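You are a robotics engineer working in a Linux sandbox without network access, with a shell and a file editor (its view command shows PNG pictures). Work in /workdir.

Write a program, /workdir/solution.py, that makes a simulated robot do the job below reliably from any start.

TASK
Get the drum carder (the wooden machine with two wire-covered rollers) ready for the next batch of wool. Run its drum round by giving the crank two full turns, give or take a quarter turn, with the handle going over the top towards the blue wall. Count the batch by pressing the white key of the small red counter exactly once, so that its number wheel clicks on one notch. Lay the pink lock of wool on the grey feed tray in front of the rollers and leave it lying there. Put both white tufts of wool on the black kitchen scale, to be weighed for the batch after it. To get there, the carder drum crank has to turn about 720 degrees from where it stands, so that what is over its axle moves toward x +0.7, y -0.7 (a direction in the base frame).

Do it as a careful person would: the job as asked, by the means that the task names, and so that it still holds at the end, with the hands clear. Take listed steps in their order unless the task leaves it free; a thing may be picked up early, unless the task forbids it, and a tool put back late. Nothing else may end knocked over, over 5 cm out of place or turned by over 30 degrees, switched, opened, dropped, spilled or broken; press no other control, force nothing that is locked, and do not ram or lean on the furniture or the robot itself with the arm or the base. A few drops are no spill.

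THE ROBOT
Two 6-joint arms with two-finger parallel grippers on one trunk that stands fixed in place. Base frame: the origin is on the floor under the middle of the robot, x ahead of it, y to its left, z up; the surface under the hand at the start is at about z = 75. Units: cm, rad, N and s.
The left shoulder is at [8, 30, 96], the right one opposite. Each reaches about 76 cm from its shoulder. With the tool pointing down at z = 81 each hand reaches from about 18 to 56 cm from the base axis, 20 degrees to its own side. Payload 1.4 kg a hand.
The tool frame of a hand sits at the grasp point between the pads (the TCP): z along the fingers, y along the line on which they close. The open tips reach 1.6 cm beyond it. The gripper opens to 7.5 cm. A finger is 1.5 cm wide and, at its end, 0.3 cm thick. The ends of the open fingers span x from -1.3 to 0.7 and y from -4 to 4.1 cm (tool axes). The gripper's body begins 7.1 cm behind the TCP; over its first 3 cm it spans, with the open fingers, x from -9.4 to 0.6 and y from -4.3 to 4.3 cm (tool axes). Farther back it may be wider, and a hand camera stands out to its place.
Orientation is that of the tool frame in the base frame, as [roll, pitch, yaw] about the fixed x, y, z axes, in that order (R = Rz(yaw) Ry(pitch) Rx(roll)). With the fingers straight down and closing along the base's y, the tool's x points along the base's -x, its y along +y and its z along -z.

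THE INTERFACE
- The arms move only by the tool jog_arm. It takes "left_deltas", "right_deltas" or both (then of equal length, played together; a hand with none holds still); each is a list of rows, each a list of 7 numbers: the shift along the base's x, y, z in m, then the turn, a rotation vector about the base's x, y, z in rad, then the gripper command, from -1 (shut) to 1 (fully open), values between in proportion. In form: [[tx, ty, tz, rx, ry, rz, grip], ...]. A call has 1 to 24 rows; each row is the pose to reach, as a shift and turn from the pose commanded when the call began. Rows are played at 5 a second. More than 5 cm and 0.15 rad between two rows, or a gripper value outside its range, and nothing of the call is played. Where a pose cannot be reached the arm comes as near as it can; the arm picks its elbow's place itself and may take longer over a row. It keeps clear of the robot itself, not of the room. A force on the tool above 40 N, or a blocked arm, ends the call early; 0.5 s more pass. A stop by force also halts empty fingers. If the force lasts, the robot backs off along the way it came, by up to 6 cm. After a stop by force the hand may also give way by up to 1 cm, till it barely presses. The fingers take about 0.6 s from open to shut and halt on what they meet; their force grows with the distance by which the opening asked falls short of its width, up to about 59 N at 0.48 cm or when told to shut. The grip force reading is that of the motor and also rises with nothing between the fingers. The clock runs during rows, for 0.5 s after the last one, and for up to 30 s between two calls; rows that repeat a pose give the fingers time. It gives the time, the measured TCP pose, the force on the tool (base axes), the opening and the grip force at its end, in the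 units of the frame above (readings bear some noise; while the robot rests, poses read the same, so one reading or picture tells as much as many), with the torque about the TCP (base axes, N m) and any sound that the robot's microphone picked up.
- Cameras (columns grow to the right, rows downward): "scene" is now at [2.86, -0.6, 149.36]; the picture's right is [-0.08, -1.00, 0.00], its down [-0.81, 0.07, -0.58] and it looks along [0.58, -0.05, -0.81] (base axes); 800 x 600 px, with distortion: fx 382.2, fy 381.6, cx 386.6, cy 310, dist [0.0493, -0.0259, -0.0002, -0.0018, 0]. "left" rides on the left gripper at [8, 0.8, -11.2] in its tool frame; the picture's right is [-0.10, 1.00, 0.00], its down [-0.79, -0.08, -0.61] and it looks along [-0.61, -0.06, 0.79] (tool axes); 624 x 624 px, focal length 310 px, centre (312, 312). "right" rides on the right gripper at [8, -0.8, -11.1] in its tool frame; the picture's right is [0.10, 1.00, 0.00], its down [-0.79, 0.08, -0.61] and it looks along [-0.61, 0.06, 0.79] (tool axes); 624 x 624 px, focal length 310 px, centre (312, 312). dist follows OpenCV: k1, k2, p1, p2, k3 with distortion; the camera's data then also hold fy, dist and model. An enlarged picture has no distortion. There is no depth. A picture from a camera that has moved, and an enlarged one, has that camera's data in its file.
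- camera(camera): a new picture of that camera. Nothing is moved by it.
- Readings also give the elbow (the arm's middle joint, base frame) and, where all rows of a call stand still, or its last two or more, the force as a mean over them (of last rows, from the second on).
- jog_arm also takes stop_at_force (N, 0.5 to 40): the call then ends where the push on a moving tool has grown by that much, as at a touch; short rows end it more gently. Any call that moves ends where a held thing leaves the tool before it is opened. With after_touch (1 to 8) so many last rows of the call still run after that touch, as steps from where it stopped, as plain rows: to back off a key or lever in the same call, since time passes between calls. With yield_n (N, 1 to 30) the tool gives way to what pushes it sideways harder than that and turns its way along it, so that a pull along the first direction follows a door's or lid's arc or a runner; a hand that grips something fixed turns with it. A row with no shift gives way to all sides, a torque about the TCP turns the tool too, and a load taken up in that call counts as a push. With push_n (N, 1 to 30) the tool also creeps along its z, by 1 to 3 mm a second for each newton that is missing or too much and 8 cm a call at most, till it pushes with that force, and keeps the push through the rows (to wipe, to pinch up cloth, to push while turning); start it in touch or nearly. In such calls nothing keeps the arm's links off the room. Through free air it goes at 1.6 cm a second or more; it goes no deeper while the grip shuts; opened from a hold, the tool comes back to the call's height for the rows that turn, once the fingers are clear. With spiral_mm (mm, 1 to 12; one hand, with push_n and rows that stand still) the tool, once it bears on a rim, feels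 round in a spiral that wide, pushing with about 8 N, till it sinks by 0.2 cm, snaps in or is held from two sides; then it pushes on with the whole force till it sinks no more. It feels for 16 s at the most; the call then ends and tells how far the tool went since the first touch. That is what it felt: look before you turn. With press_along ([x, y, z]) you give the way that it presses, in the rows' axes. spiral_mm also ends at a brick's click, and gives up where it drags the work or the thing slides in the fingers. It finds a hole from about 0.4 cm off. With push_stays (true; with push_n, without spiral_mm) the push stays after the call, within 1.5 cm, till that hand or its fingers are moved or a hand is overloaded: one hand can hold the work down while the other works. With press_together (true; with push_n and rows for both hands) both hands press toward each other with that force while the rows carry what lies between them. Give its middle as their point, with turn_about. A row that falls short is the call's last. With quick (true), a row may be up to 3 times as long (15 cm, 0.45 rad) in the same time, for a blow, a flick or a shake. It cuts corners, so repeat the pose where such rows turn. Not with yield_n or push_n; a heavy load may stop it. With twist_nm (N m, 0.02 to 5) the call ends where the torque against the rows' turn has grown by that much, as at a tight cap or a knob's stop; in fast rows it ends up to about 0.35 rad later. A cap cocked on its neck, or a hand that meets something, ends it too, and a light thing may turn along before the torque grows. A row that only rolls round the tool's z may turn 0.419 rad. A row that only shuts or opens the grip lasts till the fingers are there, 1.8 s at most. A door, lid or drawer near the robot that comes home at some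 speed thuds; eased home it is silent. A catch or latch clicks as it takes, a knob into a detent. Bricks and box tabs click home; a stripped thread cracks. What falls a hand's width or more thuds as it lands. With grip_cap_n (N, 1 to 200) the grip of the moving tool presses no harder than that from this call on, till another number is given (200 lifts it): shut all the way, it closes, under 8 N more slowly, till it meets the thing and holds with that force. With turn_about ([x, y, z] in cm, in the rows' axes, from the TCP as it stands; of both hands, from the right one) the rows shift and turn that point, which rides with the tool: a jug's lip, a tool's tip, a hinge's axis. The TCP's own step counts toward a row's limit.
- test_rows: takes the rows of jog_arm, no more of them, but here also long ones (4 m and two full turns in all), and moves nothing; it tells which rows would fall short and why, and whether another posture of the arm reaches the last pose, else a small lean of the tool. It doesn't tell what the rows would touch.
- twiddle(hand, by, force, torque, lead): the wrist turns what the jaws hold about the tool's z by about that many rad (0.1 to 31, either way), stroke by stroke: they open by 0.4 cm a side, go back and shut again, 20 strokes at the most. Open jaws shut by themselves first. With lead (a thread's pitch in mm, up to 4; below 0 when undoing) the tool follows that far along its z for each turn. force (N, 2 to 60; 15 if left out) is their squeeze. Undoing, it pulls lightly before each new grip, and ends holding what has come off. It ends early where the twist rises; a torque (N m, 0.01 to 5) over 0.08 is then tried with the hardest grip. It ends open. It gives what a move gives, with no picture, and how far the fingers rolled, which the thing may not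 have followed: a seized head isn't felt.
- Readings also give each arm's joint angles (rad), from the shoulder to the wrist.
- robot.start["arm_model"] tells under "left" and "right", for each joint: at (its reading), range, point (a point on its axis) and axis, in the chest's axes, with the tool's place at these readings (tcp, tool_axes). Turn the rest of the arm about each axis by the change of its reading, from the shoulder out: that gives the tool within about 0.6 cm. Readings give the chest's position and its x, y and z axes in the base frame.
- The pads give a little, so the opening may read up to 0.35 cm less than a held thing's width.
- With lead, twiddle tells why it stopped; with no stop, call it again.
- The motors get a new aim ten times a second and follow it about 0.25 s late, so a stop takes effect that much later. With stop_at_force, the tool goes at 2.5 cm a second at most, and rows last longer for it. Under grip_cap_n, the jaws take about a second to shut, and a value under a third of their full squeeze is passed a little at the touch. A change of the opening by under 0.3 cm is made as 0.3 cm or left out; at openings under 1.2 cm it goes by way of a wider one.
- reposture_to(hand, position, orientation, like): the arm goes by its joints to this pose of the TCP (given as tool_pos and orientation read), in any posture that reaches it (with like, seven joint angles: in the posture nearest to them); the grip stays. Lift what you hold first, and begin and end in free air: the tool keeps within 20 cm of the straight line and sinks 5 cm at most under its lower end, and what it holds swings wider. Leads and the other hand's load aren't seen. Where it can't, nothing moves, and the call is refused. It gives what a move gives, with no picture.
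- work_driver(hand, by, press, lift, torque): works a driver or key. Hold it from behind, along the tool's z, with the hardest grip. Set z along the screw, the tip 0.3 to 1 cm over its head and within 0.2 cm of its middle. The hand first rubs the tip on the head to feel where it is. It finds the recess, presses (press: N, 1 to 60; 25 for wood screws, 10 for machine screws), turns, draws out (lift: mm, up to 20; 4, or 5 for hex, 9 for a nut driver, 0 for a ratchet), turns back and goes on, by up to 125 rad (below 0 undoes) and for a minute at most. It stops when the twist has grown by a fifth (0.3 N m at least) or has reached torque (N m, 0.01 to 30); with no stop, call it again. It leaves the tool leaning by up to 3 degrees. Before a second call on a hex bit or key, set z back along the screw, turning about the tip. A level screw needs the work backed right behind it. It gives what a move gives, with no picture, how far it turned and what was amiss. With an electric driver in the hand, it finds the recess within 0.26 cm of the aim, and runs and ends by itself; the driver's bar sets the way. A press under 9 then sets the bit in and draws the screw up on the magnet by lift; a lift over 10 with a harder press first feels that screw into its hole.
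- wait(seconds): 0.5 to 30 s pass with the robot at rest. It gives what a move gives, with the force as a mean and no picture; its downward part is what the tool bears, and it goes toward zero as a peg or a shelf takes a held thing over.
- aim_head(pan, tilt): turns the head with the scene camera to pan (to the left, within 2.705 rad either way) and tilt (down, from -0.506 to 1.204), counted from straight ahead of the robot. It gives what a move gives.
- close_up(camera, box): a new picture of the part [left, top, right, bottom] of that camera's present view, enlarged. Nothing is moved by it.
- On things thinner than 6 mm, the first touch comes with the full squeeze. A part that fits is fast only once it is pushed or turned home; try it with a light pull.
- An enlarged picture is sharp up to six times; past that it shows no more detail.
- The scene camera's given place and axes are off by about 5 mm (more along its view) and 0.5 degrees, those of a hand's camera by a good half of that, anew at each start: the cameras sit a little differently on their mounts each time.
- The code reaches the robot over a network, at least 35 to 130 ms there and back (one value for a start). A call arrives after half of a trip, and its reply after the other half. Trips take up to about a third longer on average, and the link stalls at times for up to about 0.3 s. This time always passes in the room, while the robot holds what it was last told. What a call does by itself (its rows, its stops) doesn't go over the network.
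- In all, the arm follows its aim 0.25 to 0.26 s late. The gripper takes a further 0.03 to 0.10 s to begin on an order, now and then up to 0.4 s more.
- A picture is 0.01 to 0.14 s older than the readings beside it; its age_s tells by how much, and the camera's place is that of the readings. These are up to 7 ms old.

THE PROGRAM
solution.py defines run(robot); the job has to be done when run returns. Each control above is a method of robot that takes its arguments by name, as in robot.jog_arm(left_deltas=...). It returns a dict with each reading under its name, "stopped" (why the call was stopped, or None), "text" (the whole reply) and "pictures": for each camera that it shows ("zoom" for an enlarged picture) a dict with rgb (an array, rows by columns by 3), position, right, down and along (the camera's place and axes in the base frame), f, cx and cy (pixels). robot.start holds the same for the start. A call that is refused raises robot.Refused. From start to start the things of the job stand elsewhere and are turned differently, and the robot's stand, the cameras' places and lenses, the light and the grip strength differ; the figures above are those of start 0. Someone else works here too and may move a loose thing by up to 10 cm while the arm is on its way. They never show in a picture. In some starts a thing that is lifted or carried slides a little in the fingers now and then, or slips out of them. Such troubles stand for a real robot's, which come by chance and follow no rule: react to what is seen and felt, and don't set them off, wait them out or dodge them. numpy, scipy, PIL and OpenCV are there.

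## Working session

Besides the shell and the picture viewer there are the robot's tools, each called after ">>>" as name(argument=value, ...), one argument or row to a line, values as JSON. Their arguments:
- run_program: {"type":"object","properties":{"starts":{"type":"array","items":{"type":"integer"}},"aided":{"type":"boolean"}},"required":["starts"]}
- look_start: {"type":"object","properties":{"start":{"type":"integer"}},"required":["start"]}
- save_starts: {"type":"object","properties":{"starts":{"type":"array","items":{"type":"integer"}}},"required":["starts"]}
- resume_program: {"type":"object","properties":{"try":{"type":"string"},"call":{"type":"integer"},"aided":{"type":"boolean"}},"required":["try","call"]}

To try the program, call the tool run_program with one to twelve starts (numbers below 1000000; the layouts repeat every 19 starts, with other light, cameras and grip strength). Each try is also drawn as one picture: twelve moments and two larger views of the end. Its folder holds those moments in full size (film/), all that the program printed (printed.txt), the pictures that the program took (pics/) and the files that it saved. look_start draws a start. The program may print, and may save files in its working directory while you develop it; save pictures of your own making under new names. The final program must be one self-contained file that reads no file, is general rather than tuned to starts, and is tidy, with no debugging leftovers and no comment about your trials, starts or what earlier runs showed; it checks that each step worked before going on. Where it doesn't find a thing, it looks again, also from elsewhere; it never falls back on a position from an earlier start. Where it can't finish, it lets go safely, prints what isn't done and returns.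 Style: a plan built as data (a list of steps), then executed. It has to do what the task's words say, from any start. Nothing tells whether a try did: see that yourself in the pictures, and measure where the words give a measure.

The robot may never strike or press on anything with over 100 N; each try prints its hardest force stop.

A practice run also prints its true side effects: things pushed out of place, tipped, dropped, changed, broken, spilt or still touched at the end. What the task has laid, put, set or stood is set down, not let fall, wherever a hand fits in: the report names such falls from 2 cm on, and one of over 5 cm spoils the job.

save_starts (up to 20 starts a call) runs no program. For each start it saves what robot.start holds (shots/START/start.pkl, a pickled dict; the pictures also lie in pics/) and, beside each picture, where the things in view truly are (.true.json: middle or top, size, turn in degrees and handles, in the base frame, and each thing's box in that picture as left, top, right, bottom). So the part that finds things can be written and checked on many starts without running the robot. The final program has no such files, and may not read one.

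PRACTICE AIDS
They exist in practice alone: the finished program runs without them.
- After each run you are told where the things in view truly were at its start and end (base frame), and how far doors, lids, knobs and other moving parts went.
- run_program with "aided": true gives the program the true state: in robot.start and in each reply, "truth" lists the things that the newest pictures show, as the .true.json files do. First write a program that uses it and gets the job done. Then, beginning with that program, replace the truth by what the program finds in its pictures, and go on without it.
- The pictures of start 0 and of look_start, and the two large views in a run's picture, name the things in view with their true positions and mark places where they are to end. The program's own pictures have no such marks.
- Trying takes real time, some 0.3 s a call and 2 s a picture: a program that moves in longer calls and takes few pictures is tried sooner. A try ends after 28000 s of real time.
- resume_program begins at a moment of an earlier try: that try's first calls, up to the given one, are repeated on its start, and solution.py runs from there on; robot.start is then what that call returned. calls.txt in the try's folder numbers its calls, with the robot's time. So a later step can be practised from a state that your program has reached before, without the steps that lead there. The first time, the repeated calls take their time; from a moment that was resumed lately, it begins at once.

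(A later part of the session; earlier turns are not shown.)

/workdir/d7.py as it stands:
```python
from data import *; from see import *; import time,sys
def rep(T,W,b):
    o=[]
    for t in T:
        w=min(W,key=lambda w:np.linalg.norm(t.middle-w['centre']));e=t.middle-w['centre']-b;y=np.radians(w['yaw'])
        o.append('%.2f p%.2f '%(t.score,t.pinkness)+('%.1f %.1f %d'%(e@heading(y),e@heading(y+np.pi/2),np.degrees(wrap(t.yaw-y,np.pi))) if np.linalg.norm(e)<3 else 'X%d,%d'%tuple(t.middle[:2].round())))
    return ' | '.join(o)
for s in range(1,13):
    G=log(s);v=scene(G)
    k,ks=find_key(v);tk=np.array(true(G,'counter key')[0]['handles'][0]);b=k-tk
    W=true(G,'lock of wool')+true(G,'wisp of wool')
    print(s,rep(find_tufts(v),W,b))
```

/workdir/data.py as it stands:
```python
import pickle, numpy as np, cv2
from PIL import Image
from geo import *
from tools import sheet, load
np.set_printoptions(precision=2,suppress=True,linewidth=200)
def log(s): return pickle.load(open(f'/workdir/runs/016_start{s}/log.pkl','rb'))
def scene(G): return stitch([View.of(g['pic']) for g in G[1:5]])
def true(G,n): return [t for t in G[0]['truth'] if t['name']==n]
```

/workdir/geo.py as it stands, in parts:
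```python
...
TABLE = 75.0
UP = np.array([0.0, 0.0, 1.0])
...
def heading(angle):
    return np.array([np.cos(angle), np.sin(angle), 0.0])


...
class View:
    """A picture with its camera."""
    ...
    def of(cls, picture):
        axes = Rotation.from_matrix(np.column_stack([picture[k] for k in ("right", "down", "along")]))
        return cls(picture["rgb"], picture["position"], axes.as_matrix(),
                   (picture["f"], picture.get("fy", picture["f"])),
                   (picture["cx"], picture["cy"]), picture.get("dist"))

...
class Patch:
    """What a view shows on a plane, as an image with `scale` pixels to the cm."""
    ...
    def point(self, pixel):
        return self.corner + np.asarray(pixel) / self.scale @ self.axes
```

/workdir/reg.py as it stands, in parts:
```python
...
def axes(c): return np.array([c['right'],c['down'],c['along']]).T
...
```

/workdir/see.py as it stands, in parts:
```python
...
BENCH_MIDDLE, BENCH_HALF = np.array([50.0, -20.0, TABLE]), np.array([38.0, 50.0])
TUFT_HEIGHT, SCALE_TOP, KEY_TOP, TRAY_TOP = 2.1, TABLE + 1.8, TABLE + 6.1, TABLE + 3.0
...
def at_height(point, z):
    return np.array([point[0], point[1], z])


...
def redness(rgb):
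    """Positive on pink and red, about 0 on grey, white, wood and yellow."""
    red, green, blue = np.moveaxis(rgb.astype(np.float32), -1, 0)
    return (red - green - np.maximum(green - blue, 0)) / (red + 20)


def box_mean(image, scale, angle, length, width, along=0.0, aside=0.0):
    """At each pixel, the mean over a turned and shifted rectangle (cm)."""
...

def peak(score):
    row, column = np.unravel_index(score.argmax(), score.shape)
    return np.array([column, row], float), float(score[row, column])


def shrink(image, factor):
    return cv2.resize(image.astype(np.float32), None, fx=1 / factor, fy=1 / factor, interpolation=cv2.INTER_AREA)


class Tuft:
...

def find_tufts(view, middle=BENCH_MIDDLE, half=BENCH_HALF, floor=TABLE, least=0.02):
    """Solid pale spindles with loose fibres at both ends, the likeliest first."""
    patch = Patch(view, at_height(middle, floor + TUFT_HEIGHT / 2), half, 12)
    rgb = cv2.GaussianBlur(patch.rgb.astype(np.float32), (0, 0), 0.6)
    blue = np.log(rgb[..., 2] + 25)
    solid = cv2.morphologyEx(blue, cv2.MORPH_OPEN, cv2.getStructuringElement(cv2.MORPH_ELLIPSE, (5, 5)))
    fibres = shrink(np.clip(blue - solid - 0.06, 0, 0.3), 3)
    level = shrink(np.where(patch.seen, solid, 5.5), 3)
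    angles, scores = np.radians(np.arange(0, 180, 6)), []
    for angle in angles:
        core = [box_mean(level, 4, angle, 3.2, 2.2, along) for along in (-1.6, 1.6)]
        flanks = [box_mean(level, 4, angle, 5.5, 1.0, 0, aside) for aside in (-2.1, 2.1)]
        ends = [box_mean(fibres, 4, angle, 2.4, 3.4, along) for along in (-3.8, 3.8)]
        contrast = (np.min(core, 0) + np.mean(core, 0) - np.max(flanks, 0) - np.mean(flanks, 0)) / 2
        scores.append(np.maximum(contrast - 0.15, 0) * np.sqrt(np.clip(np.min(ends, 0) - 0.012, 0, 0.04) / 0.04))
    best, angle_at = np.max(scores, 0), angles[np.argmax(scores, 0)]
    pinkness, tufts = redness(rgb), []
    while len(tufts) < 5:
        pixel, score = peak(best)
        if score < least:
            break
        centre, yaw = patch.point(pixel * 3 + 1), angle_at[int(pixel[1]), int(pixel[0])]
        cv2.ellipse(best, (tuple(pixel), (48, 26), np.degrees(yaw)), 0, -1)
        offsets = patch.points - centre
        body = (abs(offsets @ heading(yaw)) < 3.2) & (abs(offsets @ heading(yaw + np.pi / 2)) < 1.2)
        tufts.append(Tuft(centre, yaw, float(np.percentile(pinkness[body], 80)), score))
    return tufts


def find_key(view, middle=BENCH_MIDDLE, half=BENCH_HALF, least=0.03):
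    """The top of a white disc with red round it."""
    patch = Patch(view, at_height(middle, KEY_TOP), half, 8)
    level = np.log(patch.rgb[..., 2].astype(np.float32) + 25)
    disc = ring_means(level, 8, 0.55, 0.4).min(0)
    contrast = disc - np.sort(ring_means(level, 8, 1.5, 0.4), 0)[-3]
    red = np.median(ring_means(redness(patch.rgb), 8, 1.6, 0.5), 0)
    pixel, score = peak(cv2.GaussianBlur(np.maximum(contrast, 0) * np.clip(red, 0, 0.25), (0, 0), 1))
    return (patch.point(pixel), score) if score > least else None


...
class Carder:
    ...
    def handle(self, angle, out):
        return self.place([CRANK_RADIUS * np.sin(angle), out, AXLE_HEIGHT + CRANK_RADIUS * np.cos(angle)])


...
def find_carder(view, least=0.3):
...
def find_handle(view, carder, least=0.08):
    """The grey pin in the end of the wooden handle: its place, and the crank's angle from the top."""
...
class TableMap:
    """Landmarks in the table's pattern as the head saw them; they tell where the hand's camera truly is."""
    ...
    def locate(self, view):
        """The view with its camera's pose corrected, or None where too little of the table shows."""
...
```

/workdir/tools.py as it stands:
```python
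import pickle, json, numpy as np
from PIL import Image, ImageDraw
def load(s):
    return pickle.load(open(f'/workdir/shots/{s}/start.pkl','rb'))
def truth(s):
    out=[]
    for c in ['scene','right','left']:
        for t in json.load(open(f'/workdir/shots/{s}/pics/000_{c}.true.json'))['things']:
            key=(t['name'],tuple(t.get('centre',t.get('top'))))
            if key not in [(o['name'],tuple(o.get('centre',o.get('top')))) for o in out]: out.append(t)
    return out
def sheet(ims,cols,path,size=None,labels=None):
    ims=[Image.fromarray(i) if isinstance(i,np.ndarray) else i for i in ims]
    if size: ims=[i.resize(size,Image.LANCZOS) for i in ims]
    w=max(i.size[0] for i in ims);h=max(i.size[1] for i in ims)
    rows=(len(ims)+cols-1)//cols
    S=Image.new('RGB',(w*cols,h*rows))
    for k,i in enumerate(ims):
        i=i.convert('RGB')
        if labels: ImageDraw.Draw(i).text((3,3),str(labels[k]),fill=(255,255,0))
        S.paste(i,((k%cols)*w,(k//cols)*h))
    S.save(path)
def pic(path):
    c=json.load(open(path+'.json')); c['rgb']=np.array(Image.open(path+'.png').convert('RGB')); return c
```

View /workdir/tmp/a.png

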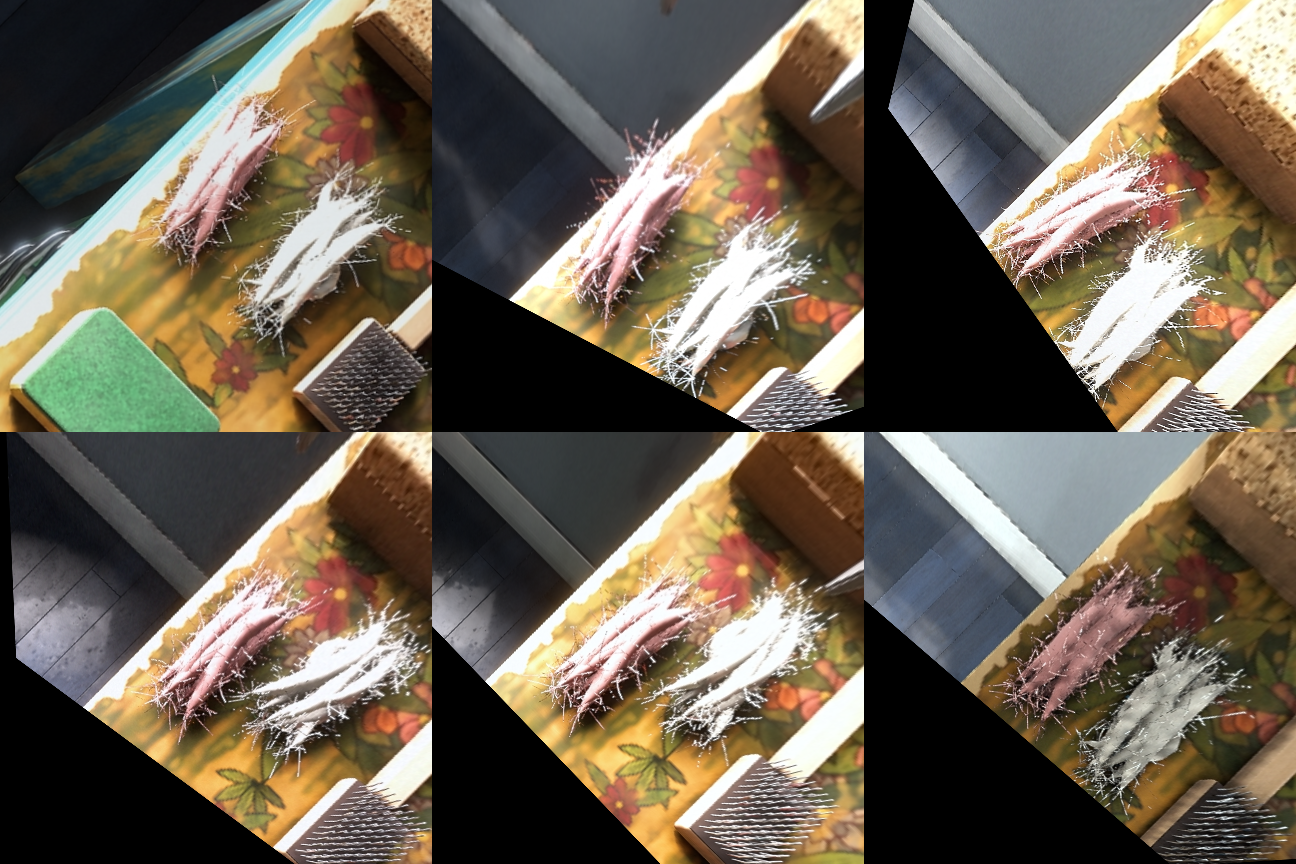

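```bash
cd /workdir; python - <<'EOF'
s=open('see.py').read()
s=s.replace('''    level = shrink(np.where(patch.seen, solid, 5.5), 3)
    angles, scores = np.radians(np.arange(0, 180, 6)), []
''','''    level = shrink(solid, 3)
    angles, scores = np.radians(np.arange(0, 180, 6)), []
    level -= np.max([cv2.morphologyEx(level, cv2.MORPH_OPEN, line_kernel(a, 26)) for a in angles], 0)
''')
s=s.replace('''def peak(score):''','''def line_kernel(angle, reach):
    kernel = np.zeros((2 * reach + 1,) * 2, np.uint8)
    columns, rows = (np.rint(np.outer(heading(angle)[:2], np.arange(-reach, reach + 1))) + reach).astype(int)
    kernel[rows, columns] = 1
    return kernel


def peak(score):''')
s=s.replace("np.maximum(contrast - 0.15, 0) * np.sqrt(np.clip(np.min(ends, 0) - 0.012, 0, 0.04) / 0.04)","np.maximum(contrast, 0) * np.sqrt(np.clip(np.min(ends, 0) - 0.012, 0, 0.04) / 0.04)")
open('see.py','w').write(s)
s=open('d7.py').read()
s=s.replace("print(s,rep(find_tufts(v),W,b))","""print(s,rep([t for t in find_tufts(v) if t.middle[0]<66],W,b))
    if len(sys.argv)>1:
        M=TableMap(v)
        for g,w in zip(G[-3:],[W[2]]+sorted(W[:2],key=lambda t:t['centre'][1])):
            h=M.locate(View.of(g['pic']));print('    ',rep(find_tufts(h,w['centre'],12)[:3],W,b))""")
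open('d7.py','w').write(s)
EOF
sed -i 's/while len(tufts) < 5/while len(tufts) < 9/' see.py; time python d7.py
```

```text
1 0.89 p-0.01 -0.3 0.0 3 | 0.82 p0.02 -0.0 -0.0 -6 | 0.70 p0.27 -0.3 -0.1 -3 | 0.31 p0.04 X24,-59 | 0.13 p0.05 X30,-63 | 0.13 p0.05 X61,-57 | 0.13 p0.06 X40,1
2 0.62 p-0.00 0.2 0.3 2 | 0.49 p0.15 -0.4 -0.6 3 | 0.47 p-0.00 -0.3 -0.3 -3 | 0.22 p0.09 X23,-58 | 0.22 p-0.02 X37,-28 | 0.10 p0.36 X32,-11 | 0.09 p0.03 X40,-2 | 0.07 p0.08 X40,11
3 0.74 p0.00 0.5 0.1 4 | 0.74 p0.01 -0.2 0.2 -6 | 0.36 p0.19 -0.1 -0.0 1 | 0.27 p0.08 X23,-59 | 0.24 p0.09 X47,4 | 0.19 p0.04 X36,-28 | 0.11 p0.04 X40,2 | 0.07 p0.07 X40,-4
4 0.73 p0.00 0.6 0.3 4 | 0.69 p0.01 -0.6 0.1 4 | 0.61 p0.13 -0.3 -0.3 -3 | 0.34 p0.11 X22,-58 | 0.22 p0.04 X36,-27 | 0.14 p0.06 X29,-62 | 0.13 p0.36 X31,-12
5 0.76 p-0.01 -0.2 -0.1 3 | 0.69 p0.01 0.2 0.1 -6 | 0.29 p0.19 -1.0 -0.0 -9 | 0.23 p0.01 X22,-57 | 0.23 p0.01 X36,-28 | 0.14 p0.08 X42,1
6 0.81 p-0.01 0.2 0.1 9 | 0.80 p0.02 -0.3 0.3 3 | 0.45 p0.18 0.0 -0.2 3 | 0.21 p0.02 X23,-58 | 0.11 p0.04 X39,1 | 0.10 p0.03 X31,-65 | 0.09 p0.03 X36,-28
7 0.66 p0.01 0.4 -0.1 -8 | 0.61 p0.00 -0.3 0.0 9 | 0.46 p0.15 0.2 -0.2 0 | 0.19 p-0.01 X37,-34 | 0.17 p0.07 X41,-7
8 0.75 p0.01 0.0 0.2 0 | 0.69 p0.02 0.3 0.2 -2 | 0.50 p0.09 -0.4 -0.3 3 | 0.29 p0.01 X22,-57 | 0.24 p0.06 X37,-27 | 0.14 p0.10 X57,-56 | 0.14 p0.16 X45,3
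9 0.54 p0.02 0.3 0.3 2 | 0.52 p0.00 0.3 0.2 -9 | 0.38 p0.09 -0.3 -0.4 3 | 0.24 p-0.03 X38,-27 | 0.17 p0.02 X25,-56 | 0.12 p0.14 X47,4 | 0.10 p0.04 X42,4 | 0.06 p0.03 X23,-59
10 0.91 p-0.00 -0.2 0.1 1 | 0.62 p0.24 -0.8 -0.1 3 | 0.51 p0.05 -0.6 0.2 0 | 0.35 p0.02 X23,-58 | 0.17 p0.04 X37,-28 | 0.14 p0.07 X30,-63 | 0.14 p0.09 X41,0 | 0.12 p0.04 X41,-5
11 0.70 p0.00 0.0 -0.5 4 | 0.69 p0.03 0.4 0.4 -2 | 0.50 p0.20 -0.4 -0.6 3 | 0.26 p0.07 X47,5 | 0.23 p-0.00 X37,-26 | 0.17 p0.03 X24,-54 | 0.16 p0.06 X40,3 | 0.08 p0.14 X41,13
12 0.67 p0.03 0.3 -0.3 12 | 0.49 p0.03 0.6 0.2 -4 | 0.36 p0.14 -0.2 -0.2 -9 | 0.18 p0.02 X33,-37 | 0.12 p0.09 X37,-9 | 0.07 p0.11 X43,-6 | 0.07 p0.06 X63,-30
real	0m18.796s
user	0m18.767s
sys	0m0.427s
```

```bash
cd /workdir; cat > d8.py <<'EOF'
from data import *; from see import *
def feats(v,t):
    p=Patch(v,t.middle,(7,4.5),14,heading(t.yaw),heading(t.yaw+np.pi/2));rgb=cv2.GaussianBlur(p.rgb.astype(np.float32),(0,0),.6)
    b=np.log(rgb[...,2]+25);so=cv2.morphologyEx(b,cv2.MORPH_OPEN,cv2.getStructuringElement(cv2.MORPH_ELLIPSE,(5,5)));f=np.clip(b-so-.06,0,.3)
    y,x=np.mgrid[:f.shape[0],:f.shape[1]]/14;x-=7;y-=4.5
    r=np.hypot(x/4.6,y/2.1);ring=(r>.75)&(r<1.25);sec=(np.arctan2(y/2.1,x/4.6)//(np.pi/4))%8
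    S=np.sort([f[ring&(sec==k)].mean() for k in range(8)])
    g=cv2.Sobel(f,-1,1,0)+1j*cv2.Sobel(f,-1,0,1);g2=cv2.GaussianBlur((g*g).real,(0,0),8)+1j*cv2.GaussianBlur((g*g).imag,(0,0),8);e=cv2.GaussianBlur(abs(g)**2,(0,0),8)
    co=abs((g*g)[ring].sum())/(abs(g)**2)[ring].sum();lc=abs(g2)[ring].sum()/e[ring].sum()
    core=r<.6;pale=np.median(rgb[core][:,2]/rgb[core].max(1))
    return [t.score,S[2]*10,S.mean()*10,f[r>1.6].mean()*10,f[core].mean()*10,co,lc,pale,np.median(rgb[core][:,2])/255,t.pinkness],p.rgb
R={};ims=[]
for s in range(1,13):
    G=log(s);v=scene(G);W=true(G,'lock of wool')+true(G,'wisp of wool')
    for t in find_tufts(v,least=.1):
        w=min(W,key=lambda w:np.linalg.norm(t.middle-w['centre']));x,y=t.middle[:2]
        k=('pink' if t.pinkness>.07 else 'white') if np.linalg.norm(t.middle-w['centre'])<2.5 else 'drum' if x>66 else 'cone' if y<-50 else 'lcd' if -40<y<-24 else 'other'
        R.setdefault(k,[]).append(feats(v,t)[0])
print('score S2 Smean far core coh loccoh pale B pink')
for k,a in R.items(): print(k,len(a),'\n',np.min(a,0),'\n',np.max(a,0))
EOF
python d8.py
```

```text
score S2 Smean far core coh loccoh pale B pink
white 24 
 [ 0.47  0.25  0.32  0.03  0.    0.03  0.25  0.8   0.61 -0.01] 
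 [0.91 0.62 0.66 0.24 0.05 0.22 0.38 1.   1.   0.05]
pink 12 
 [0.29 0.18 0.32 0.03 0.01 0.01 0.19 0.66 0.59 0.09] 
 [0.7  0.59 0.61 0.17 0.04 0.12 0.3  0.98 0.98 0.27]
cone 16 
 [0.1  0.   0.07 0.01 0.01 0.09 0.52  nan 0.27 0.01] 
 [0.35 0.19 0.27 0.13 0.58 0.62 0.77  nan 0.78 0.11]
drum 16 
 [ 0.1   0.    0.04  0.01  0.    0.4   0.49  0.63  0.27 -0.02] 
 [0.23 1.21 1.42 0.76 1.66 0.68 0.7  1.   0.66 0.16]
other 15 
 [0.1  0.02 0.12 0.13 0.   0.28 0.37 0.3  0.15 0.04] 
 [0.26 0.19 0.5  0.34 0.64 0.54 0.6  0.91 0.91 0.36]
lcd 10 
 [ 0.17  0.    0.08  0.01  0.1   0.23  0.34  0.81  0.53 -0.03] 
 [0.24 0.09 0.16 0.03 0.15 0.62 0.68 0.96 0.83 0.06]/workdir/d8.py:10: RuntimeWarning: invalid value encountered in divide
  core=r<.6;pale=np.median(rgb[core][:,2]/rgb[core].max(1))
```

```bash
cd /workdir; python - <<'EOF'
s=open('see.py').read()
a=s.index('def find_tufts');b=s.index('def find_key')
new='''def split_fibres(rgb):
    """The blue level, in which wool stands out, as its solid part and its thin bright lines."""
    level = np.log(cv2.GaussianBlur(rgb[..., 2].astype(np.float32), (0, 0), 0.6) + 25)
    solid = cv2.morphologyEx(level, cv2.MORPH_OPEN, cv2.getStructuringElement(cv2.MORPH_ELLIPSE, (5, 5)))
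    return solid, np.clip(level - solid - 0.06, 0, 0.3)


def examine_tuft(view, middle, yaw, contrast):
    """Score a pale spindle: real wool has loose fibres all round it, pointing every way."""
    patch = Patch(view, middle, (7, 4), 14, heading(yaw), heading(yaw + np.pi / 2))
    fibres = split_fibres(patch.rgb)[1]
    local = (patch.points - middle) @ patch.axes.T / (4.6, 2.1)
    radius, sector = np.linalg.norm(local, axis=2), np.arctan2(local[..., 1], local[..., 0]) // (np.pi / 4) % 8
    fringe = abs(radius - 1) < 0.25
    all_round = sorted(fibres[fringe & (sector == k)].mean() for k in range(8))[2]
    squared = (cv2.Sobel(fibres, -1, 1, 0) + 1j * cv2.Sobel(fibres, -1, 0, 1)) ** 2
    real, imaginary, power = (cv2.GaussianBlur(part.copy(), (0, 0), 8)[fringe]
                              for part in (squared.real, squared.imag, abs(squared)))
    combed = np.hypot(real, imaginary).sum() / (power.sum() + 1e-6)
    score = contrast * min(all_round / 0.025, 1) * np.clip((0.6 - combed) / 0.25, 0, 1)
    return Tuft(middle, yaw, float(np.percentile(redness(patch.rgb)[radius < 0.75], 80)), score)


def find_tufts(view, middle=BENCH_MIDDLE, half=BENCH_HALF, floor=TABLE, least=0.12):
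    """The tufts of wool that lie at the height `floor`, the likeliest first."""
    patch = Patch(view, at_height(middle, floor + TUFT_HEIGHT / 2), half, 12)
    level, fibres = (shrink(part, 3) for part in split_fibres(patch.rgb))
    angles, scores = np.radians(np.arange(0, 180, 6)), []
    level -= np.max([cv2.morphologyEx(level, cv2.MORPH_OPEN, line_kernel(a, 26)) for a in angles], 0)
    for angle in angles:
        core = [box_mean(level, 4, angle, 3.2, 2.2, along) for along in (-1.6, 1.6)]
        flanks = [box_mean(level, 4, angle, 5.5, 1.0, 0, aside) for aside in (-2.1, 2.1)]
        ends = [box_mean(fibres, 4, angle, 2.4, 3.4, along) for along in (-3.8, 3.8)]
        contrast = (np.min(core, 0) + np.mean(core, 0) - np.max(flanks, 0) - np.mean(flanks, 0)) / 2
        scores.append(contrast * np.sqrt(np.clip(np.min(ends, 0) / 0.04, 0, 1)))
    best, angle_at = np.max(scores, 0), angles[np.argmax(scores, 0)]
    tufts = []
    for _ in range(16):
        pixel, contrast = peak(best)
        yaw = angle_at[int(pixel[1]), int(pixel[0])]
        cv2.ellipse(best, (tuple(pixel), (48, 24), np.degrees(yaw)), 0, -1)
        tufts.append(examine_tuft(view, patch.point(pixel * 3 + 1), yaw, contrast))
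    return sorted((tuft for tuft in tufts if tuft.score > least), key=lambda tuft: -tuft.score)


'''
open('see.py','w').write(s[:a]+new+s[b:])
EOF
sed -i 's/\[t for t in find_tufts(v) if t.middle\[0\]<66\]/find_tufts(v,least=.04)/; s/find_tufts(h,w\[.centre.\],12)\[:3\]/[t for t in find_tufts(h,w["centre"],12,least=.04) if np.linalg.norm(t.middle-w["centre"])<4]/' d7.py; sed -i "s/;print('    ',rep(\(.*\),W,b))$/;print('  H:',rep(\1,W,b),end='')/" d7.py; echo "    print()" >> d7.py; time python d7.py 1
```

```text
1 0.90 p-0.01 0.1 0.0 3 | 0.82 p0.02 -0.0 -0.0 -6 | 0.70 p0.27 -0.3 -0.1 -3
  H: 0.85 p-0.03 -0.3 0.0 0  H: 0.86 p-0.05 0.1 0.1 3  H: 0.56 p0.25 -0.2 -0.2 -3
2 0.73 p0.00 0.2 0.3 -2 | 0.61 p0.18 -0.4 -0.6 3 | 0.59 p0.00 -0.3 -0.3 9
  H: 0.63 p0.00 -0.1 0.4 -2  H: 0.83 p0.00 -0.0 -0.4 3  H: 0.60 p0.28 -0.4 -0.4 -3
3 0.77 p0.00 0.5 0.1 4 | 0.74 p0.01 0.2 0.2 -6 | 0.41 p0.21 -0.1 -0.0 1
  H: 0.38 p0.00 0.5 0.1 6  H: 0.53 p0.00 0.0 0.1 4  H: 0.21 p0.24 -0.0 -0.1 -4
4 0.82 p0.02 -0.6 0.1 4 | 0.74 p0.00 0.6 0.3 4 | 0.68 p0.19 -0.8 -0.1 -3
  H: 0.64 p0.00 -0.6 0.0 0  H: 0.53 p0.00 0.6 0.3 0  H: 0.23 p0.27 -0.6 -0.0 -3
5 0.83 p-0.01 -0.2 -0.1 3 | 0.69 p0.00 0.2 0.1 -6 | 0.29 p0.21 -1.0 -0.0 -9
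  H: 0.09 p0.00 0.8 0.2 -12  H: 0.34 p0.00 -0.5 -0.3 3  H: 0.25 p0.22 -0.4 -0.4 3
6 0.93 p-0.00 0.2 0.1 3 | 0.77 p0.02 -0.3 0.3 3 | 0.49 p0.22 -0.2 -0.0 3 | 0.04 p0.09 X75,-9
  H: 0.83 p0.04 -0.3 0.1 -3  H: 0.91 p0.02 0.4 0.1 3  H: 0.57 p0.29 -0.8 -0.1 3
7 0.73 p0.00 -0.3 0.0 9 | 0.71 p0.01 0.7 0.0 3 | 0.46 p0.17 0.4 -0.3 6
  H: 0.28 p0.00 0.5 0.0 3  H: 0.88 p0.00 0.0 0.0 3  H: 0.42 p0.22 -0.1 -0.2 0 | 0.06 p0.23 X41,4
8 0.75 p0.02 0.0 0.2 0 | 0.69 p0.02 0.3 0.2 -2 | 0.50 p0.16 -0.6 -0.1 3
  H: 0.68 p0.00 0.7 0.3 3  H: 0.64 p0.00 -0.2 0.2 0  H: 0.53 p0.20 -0.0 -0.0 -3
9 0.59 p0.02 0.5 0.6 2 | 0.54 p0.00 0.3 0.2 -9 | 0.39 p0.13 -0.3 -0.4 3 | 0.05 p0.04 X42,4
  H: 0.48 p0.03 0.5 0.3 -9  H: 0.65 p0.02 0.7 0.5 2  H: 0.40 p0.29 -0.5 0.1 -3
10 0.91 p0.00 -0.2 0.1 1 | 0.62 p0.26 -0.8 -0.1 3 | 0.53 p0.05 -0.8 0.3 0 | 0.06 p0.03 X41,-5
  H: 0.43 p0.03 -0.9 0.2 0  H: 0.77 p0.01 -0.6 0.1 1  H: 0.53 p0.28 -1.1 -0.2 -3
11 0.74 p0.00 0.0 -0.5 0 | 0.70 p0.02 0.2 0.6 -7 | 0.59 p0.23 -0.4 -0.6 3 | 0.05 p0.07 X47,5 | 0.04 p0.15 X41,12 | 0.04 p0.43 X31,-11
  H: 0.52 p0.05 0.6 0.5 -2  H: 0.51 p0.01 0.1 -0.6 4  H: 0.39 p0.29 -0.8 -0.4 -3 | 0.05 p0.20 0.8 2.6 -86
12 0.79 p0.04 0.3 -0.3 6 | 0.59 p0.03 0.6 0.2 1 | 0.29 p0.12 -0.4 -0.4 -4
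  H: 0.68 p0.00 0.5 -0.2 6  H: 0.51 p0.00 0.8 0.2 1  H: 0.34 p0.22 -0.1 -0.2 -4
real	1m13.228s
user	1m35.254s
sys	0m1.364s
```

```bash
cd /workdir; cat > d9.py <<'EOF'
from data import *; from see import *; import time
for s in range(1,13):
    G=log(s);v=scene(G);M=TableMap(v);k,_=find_key(v);c,_=find_carder(v);o=[]
    for g in G[5:7]:
        t0=time.time();h=M.locate(View.of(g['pic']));dt=time.time()-t0
        if h is None: o.append('noreg');continue
        r=find_handle(h,c,0)
        o.append('%d/%.1f %.2f %s'%(*M.stat,r[2],((r[0]-c.handle(0,HANDLE_END))@np.array([c.feed,UP]).T).round(1)))
    h=M.locate(View.of(G[7]['pic']));k2,sc=find_key(h,k,14,0)
    print(s,*o,'key %.2f'%sc,(k2-k)[:2].round(2),'%.1fs'%dt,sep=' | ')
EOF
python d9.py
```

```text
1 | 489/0.2 0.23 [0.1 0. ] | 163/0.2 0.29 [0.1 0.1] | key 0.21 | [0. 0.] | 0.6s
2 | 407/0.3 0.40 [0.2 0.2] | 132/0.3 0.44 [0.2 0.2] | key 0.12 | [0. 0.] | 0.7s
3 | 531/0.3 0.41 [ 0.2 -0.2] | 235/0.3 0.42 [ 0.2 -0.2] | key 0.01 | [ 0.   -0.12] | 0.7s
4 | 602/0.3 0.37 [ 0.2 -0.2] | 273/0.4 0.40 [ 0.5 -0.2] | key 0.08 | [0. 0.] | 0.6s
5 | 438/0.2 0.39 [ 0.2 -0. ] | 190/0.3 0.40 [ 0.3 -0.1] | key 0.02 | [1.62 3.  ] | 0.5s
6 | 364/0.3 0.22 [-0.1 -0.2] | 115/0.3 0.22 [-0.  -0.2] | key 0.12 | [ 0.   -0.12] | 0.6s
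7 | 422/0.2 0.37 [0.2 0. ] | 144/0.3 0.42 [0.2 0. ] | key 0.04 | [0.12 0.  ] | 0.7s
8 | 299/0.3 0.41 [ 0.1 -0.2] | 101/0.5 0.42 [ 0.1 -0.2] | key 0.04 | [ 0.12 -0.12] | 0.7s
9 | 471/0.3 0.39 [-0.   0.1] | 132/0.4 0.43 [0.1 0. ] | key 0.09 | [0.12 0.  ] | 0.7s
10 | 371/0.3 0.33 [0.2 0.1] | 139/0.3 0.38 [0.2 0.1] | key 0.08 | [0. 0.] | 0.6s
11 | 338/0.3 0.39 [ 0.1 -0.2] | 127/0.3 0.42 [ 0.3 -0.3] | key 0.03 | [1.75 2.88] | 0.6s
12 | 311/0.3 0.41 [0.2 0. ] | 40/0.3 0.45 [0.2 0. ] | key 0.01 | [1.75 0.  ] | 0.5s
```

```bash
cd /workdir; python -c "
from data import *; from see import *
ims=[]
for s in (3,5,11,12,7,1):
    G=log(s);v=scene(G);M=TableMap(v);k,_=find_key(v);h=M.locate(View.of(G[7]['pic']))
    ims+=[Patch(h,k,6,20).rgb[::-1],Patch(v,k,6,20).rgb[::-1]]
sheet(ims,6,'tmp/a.png')
"
```

```text
(no output)
```

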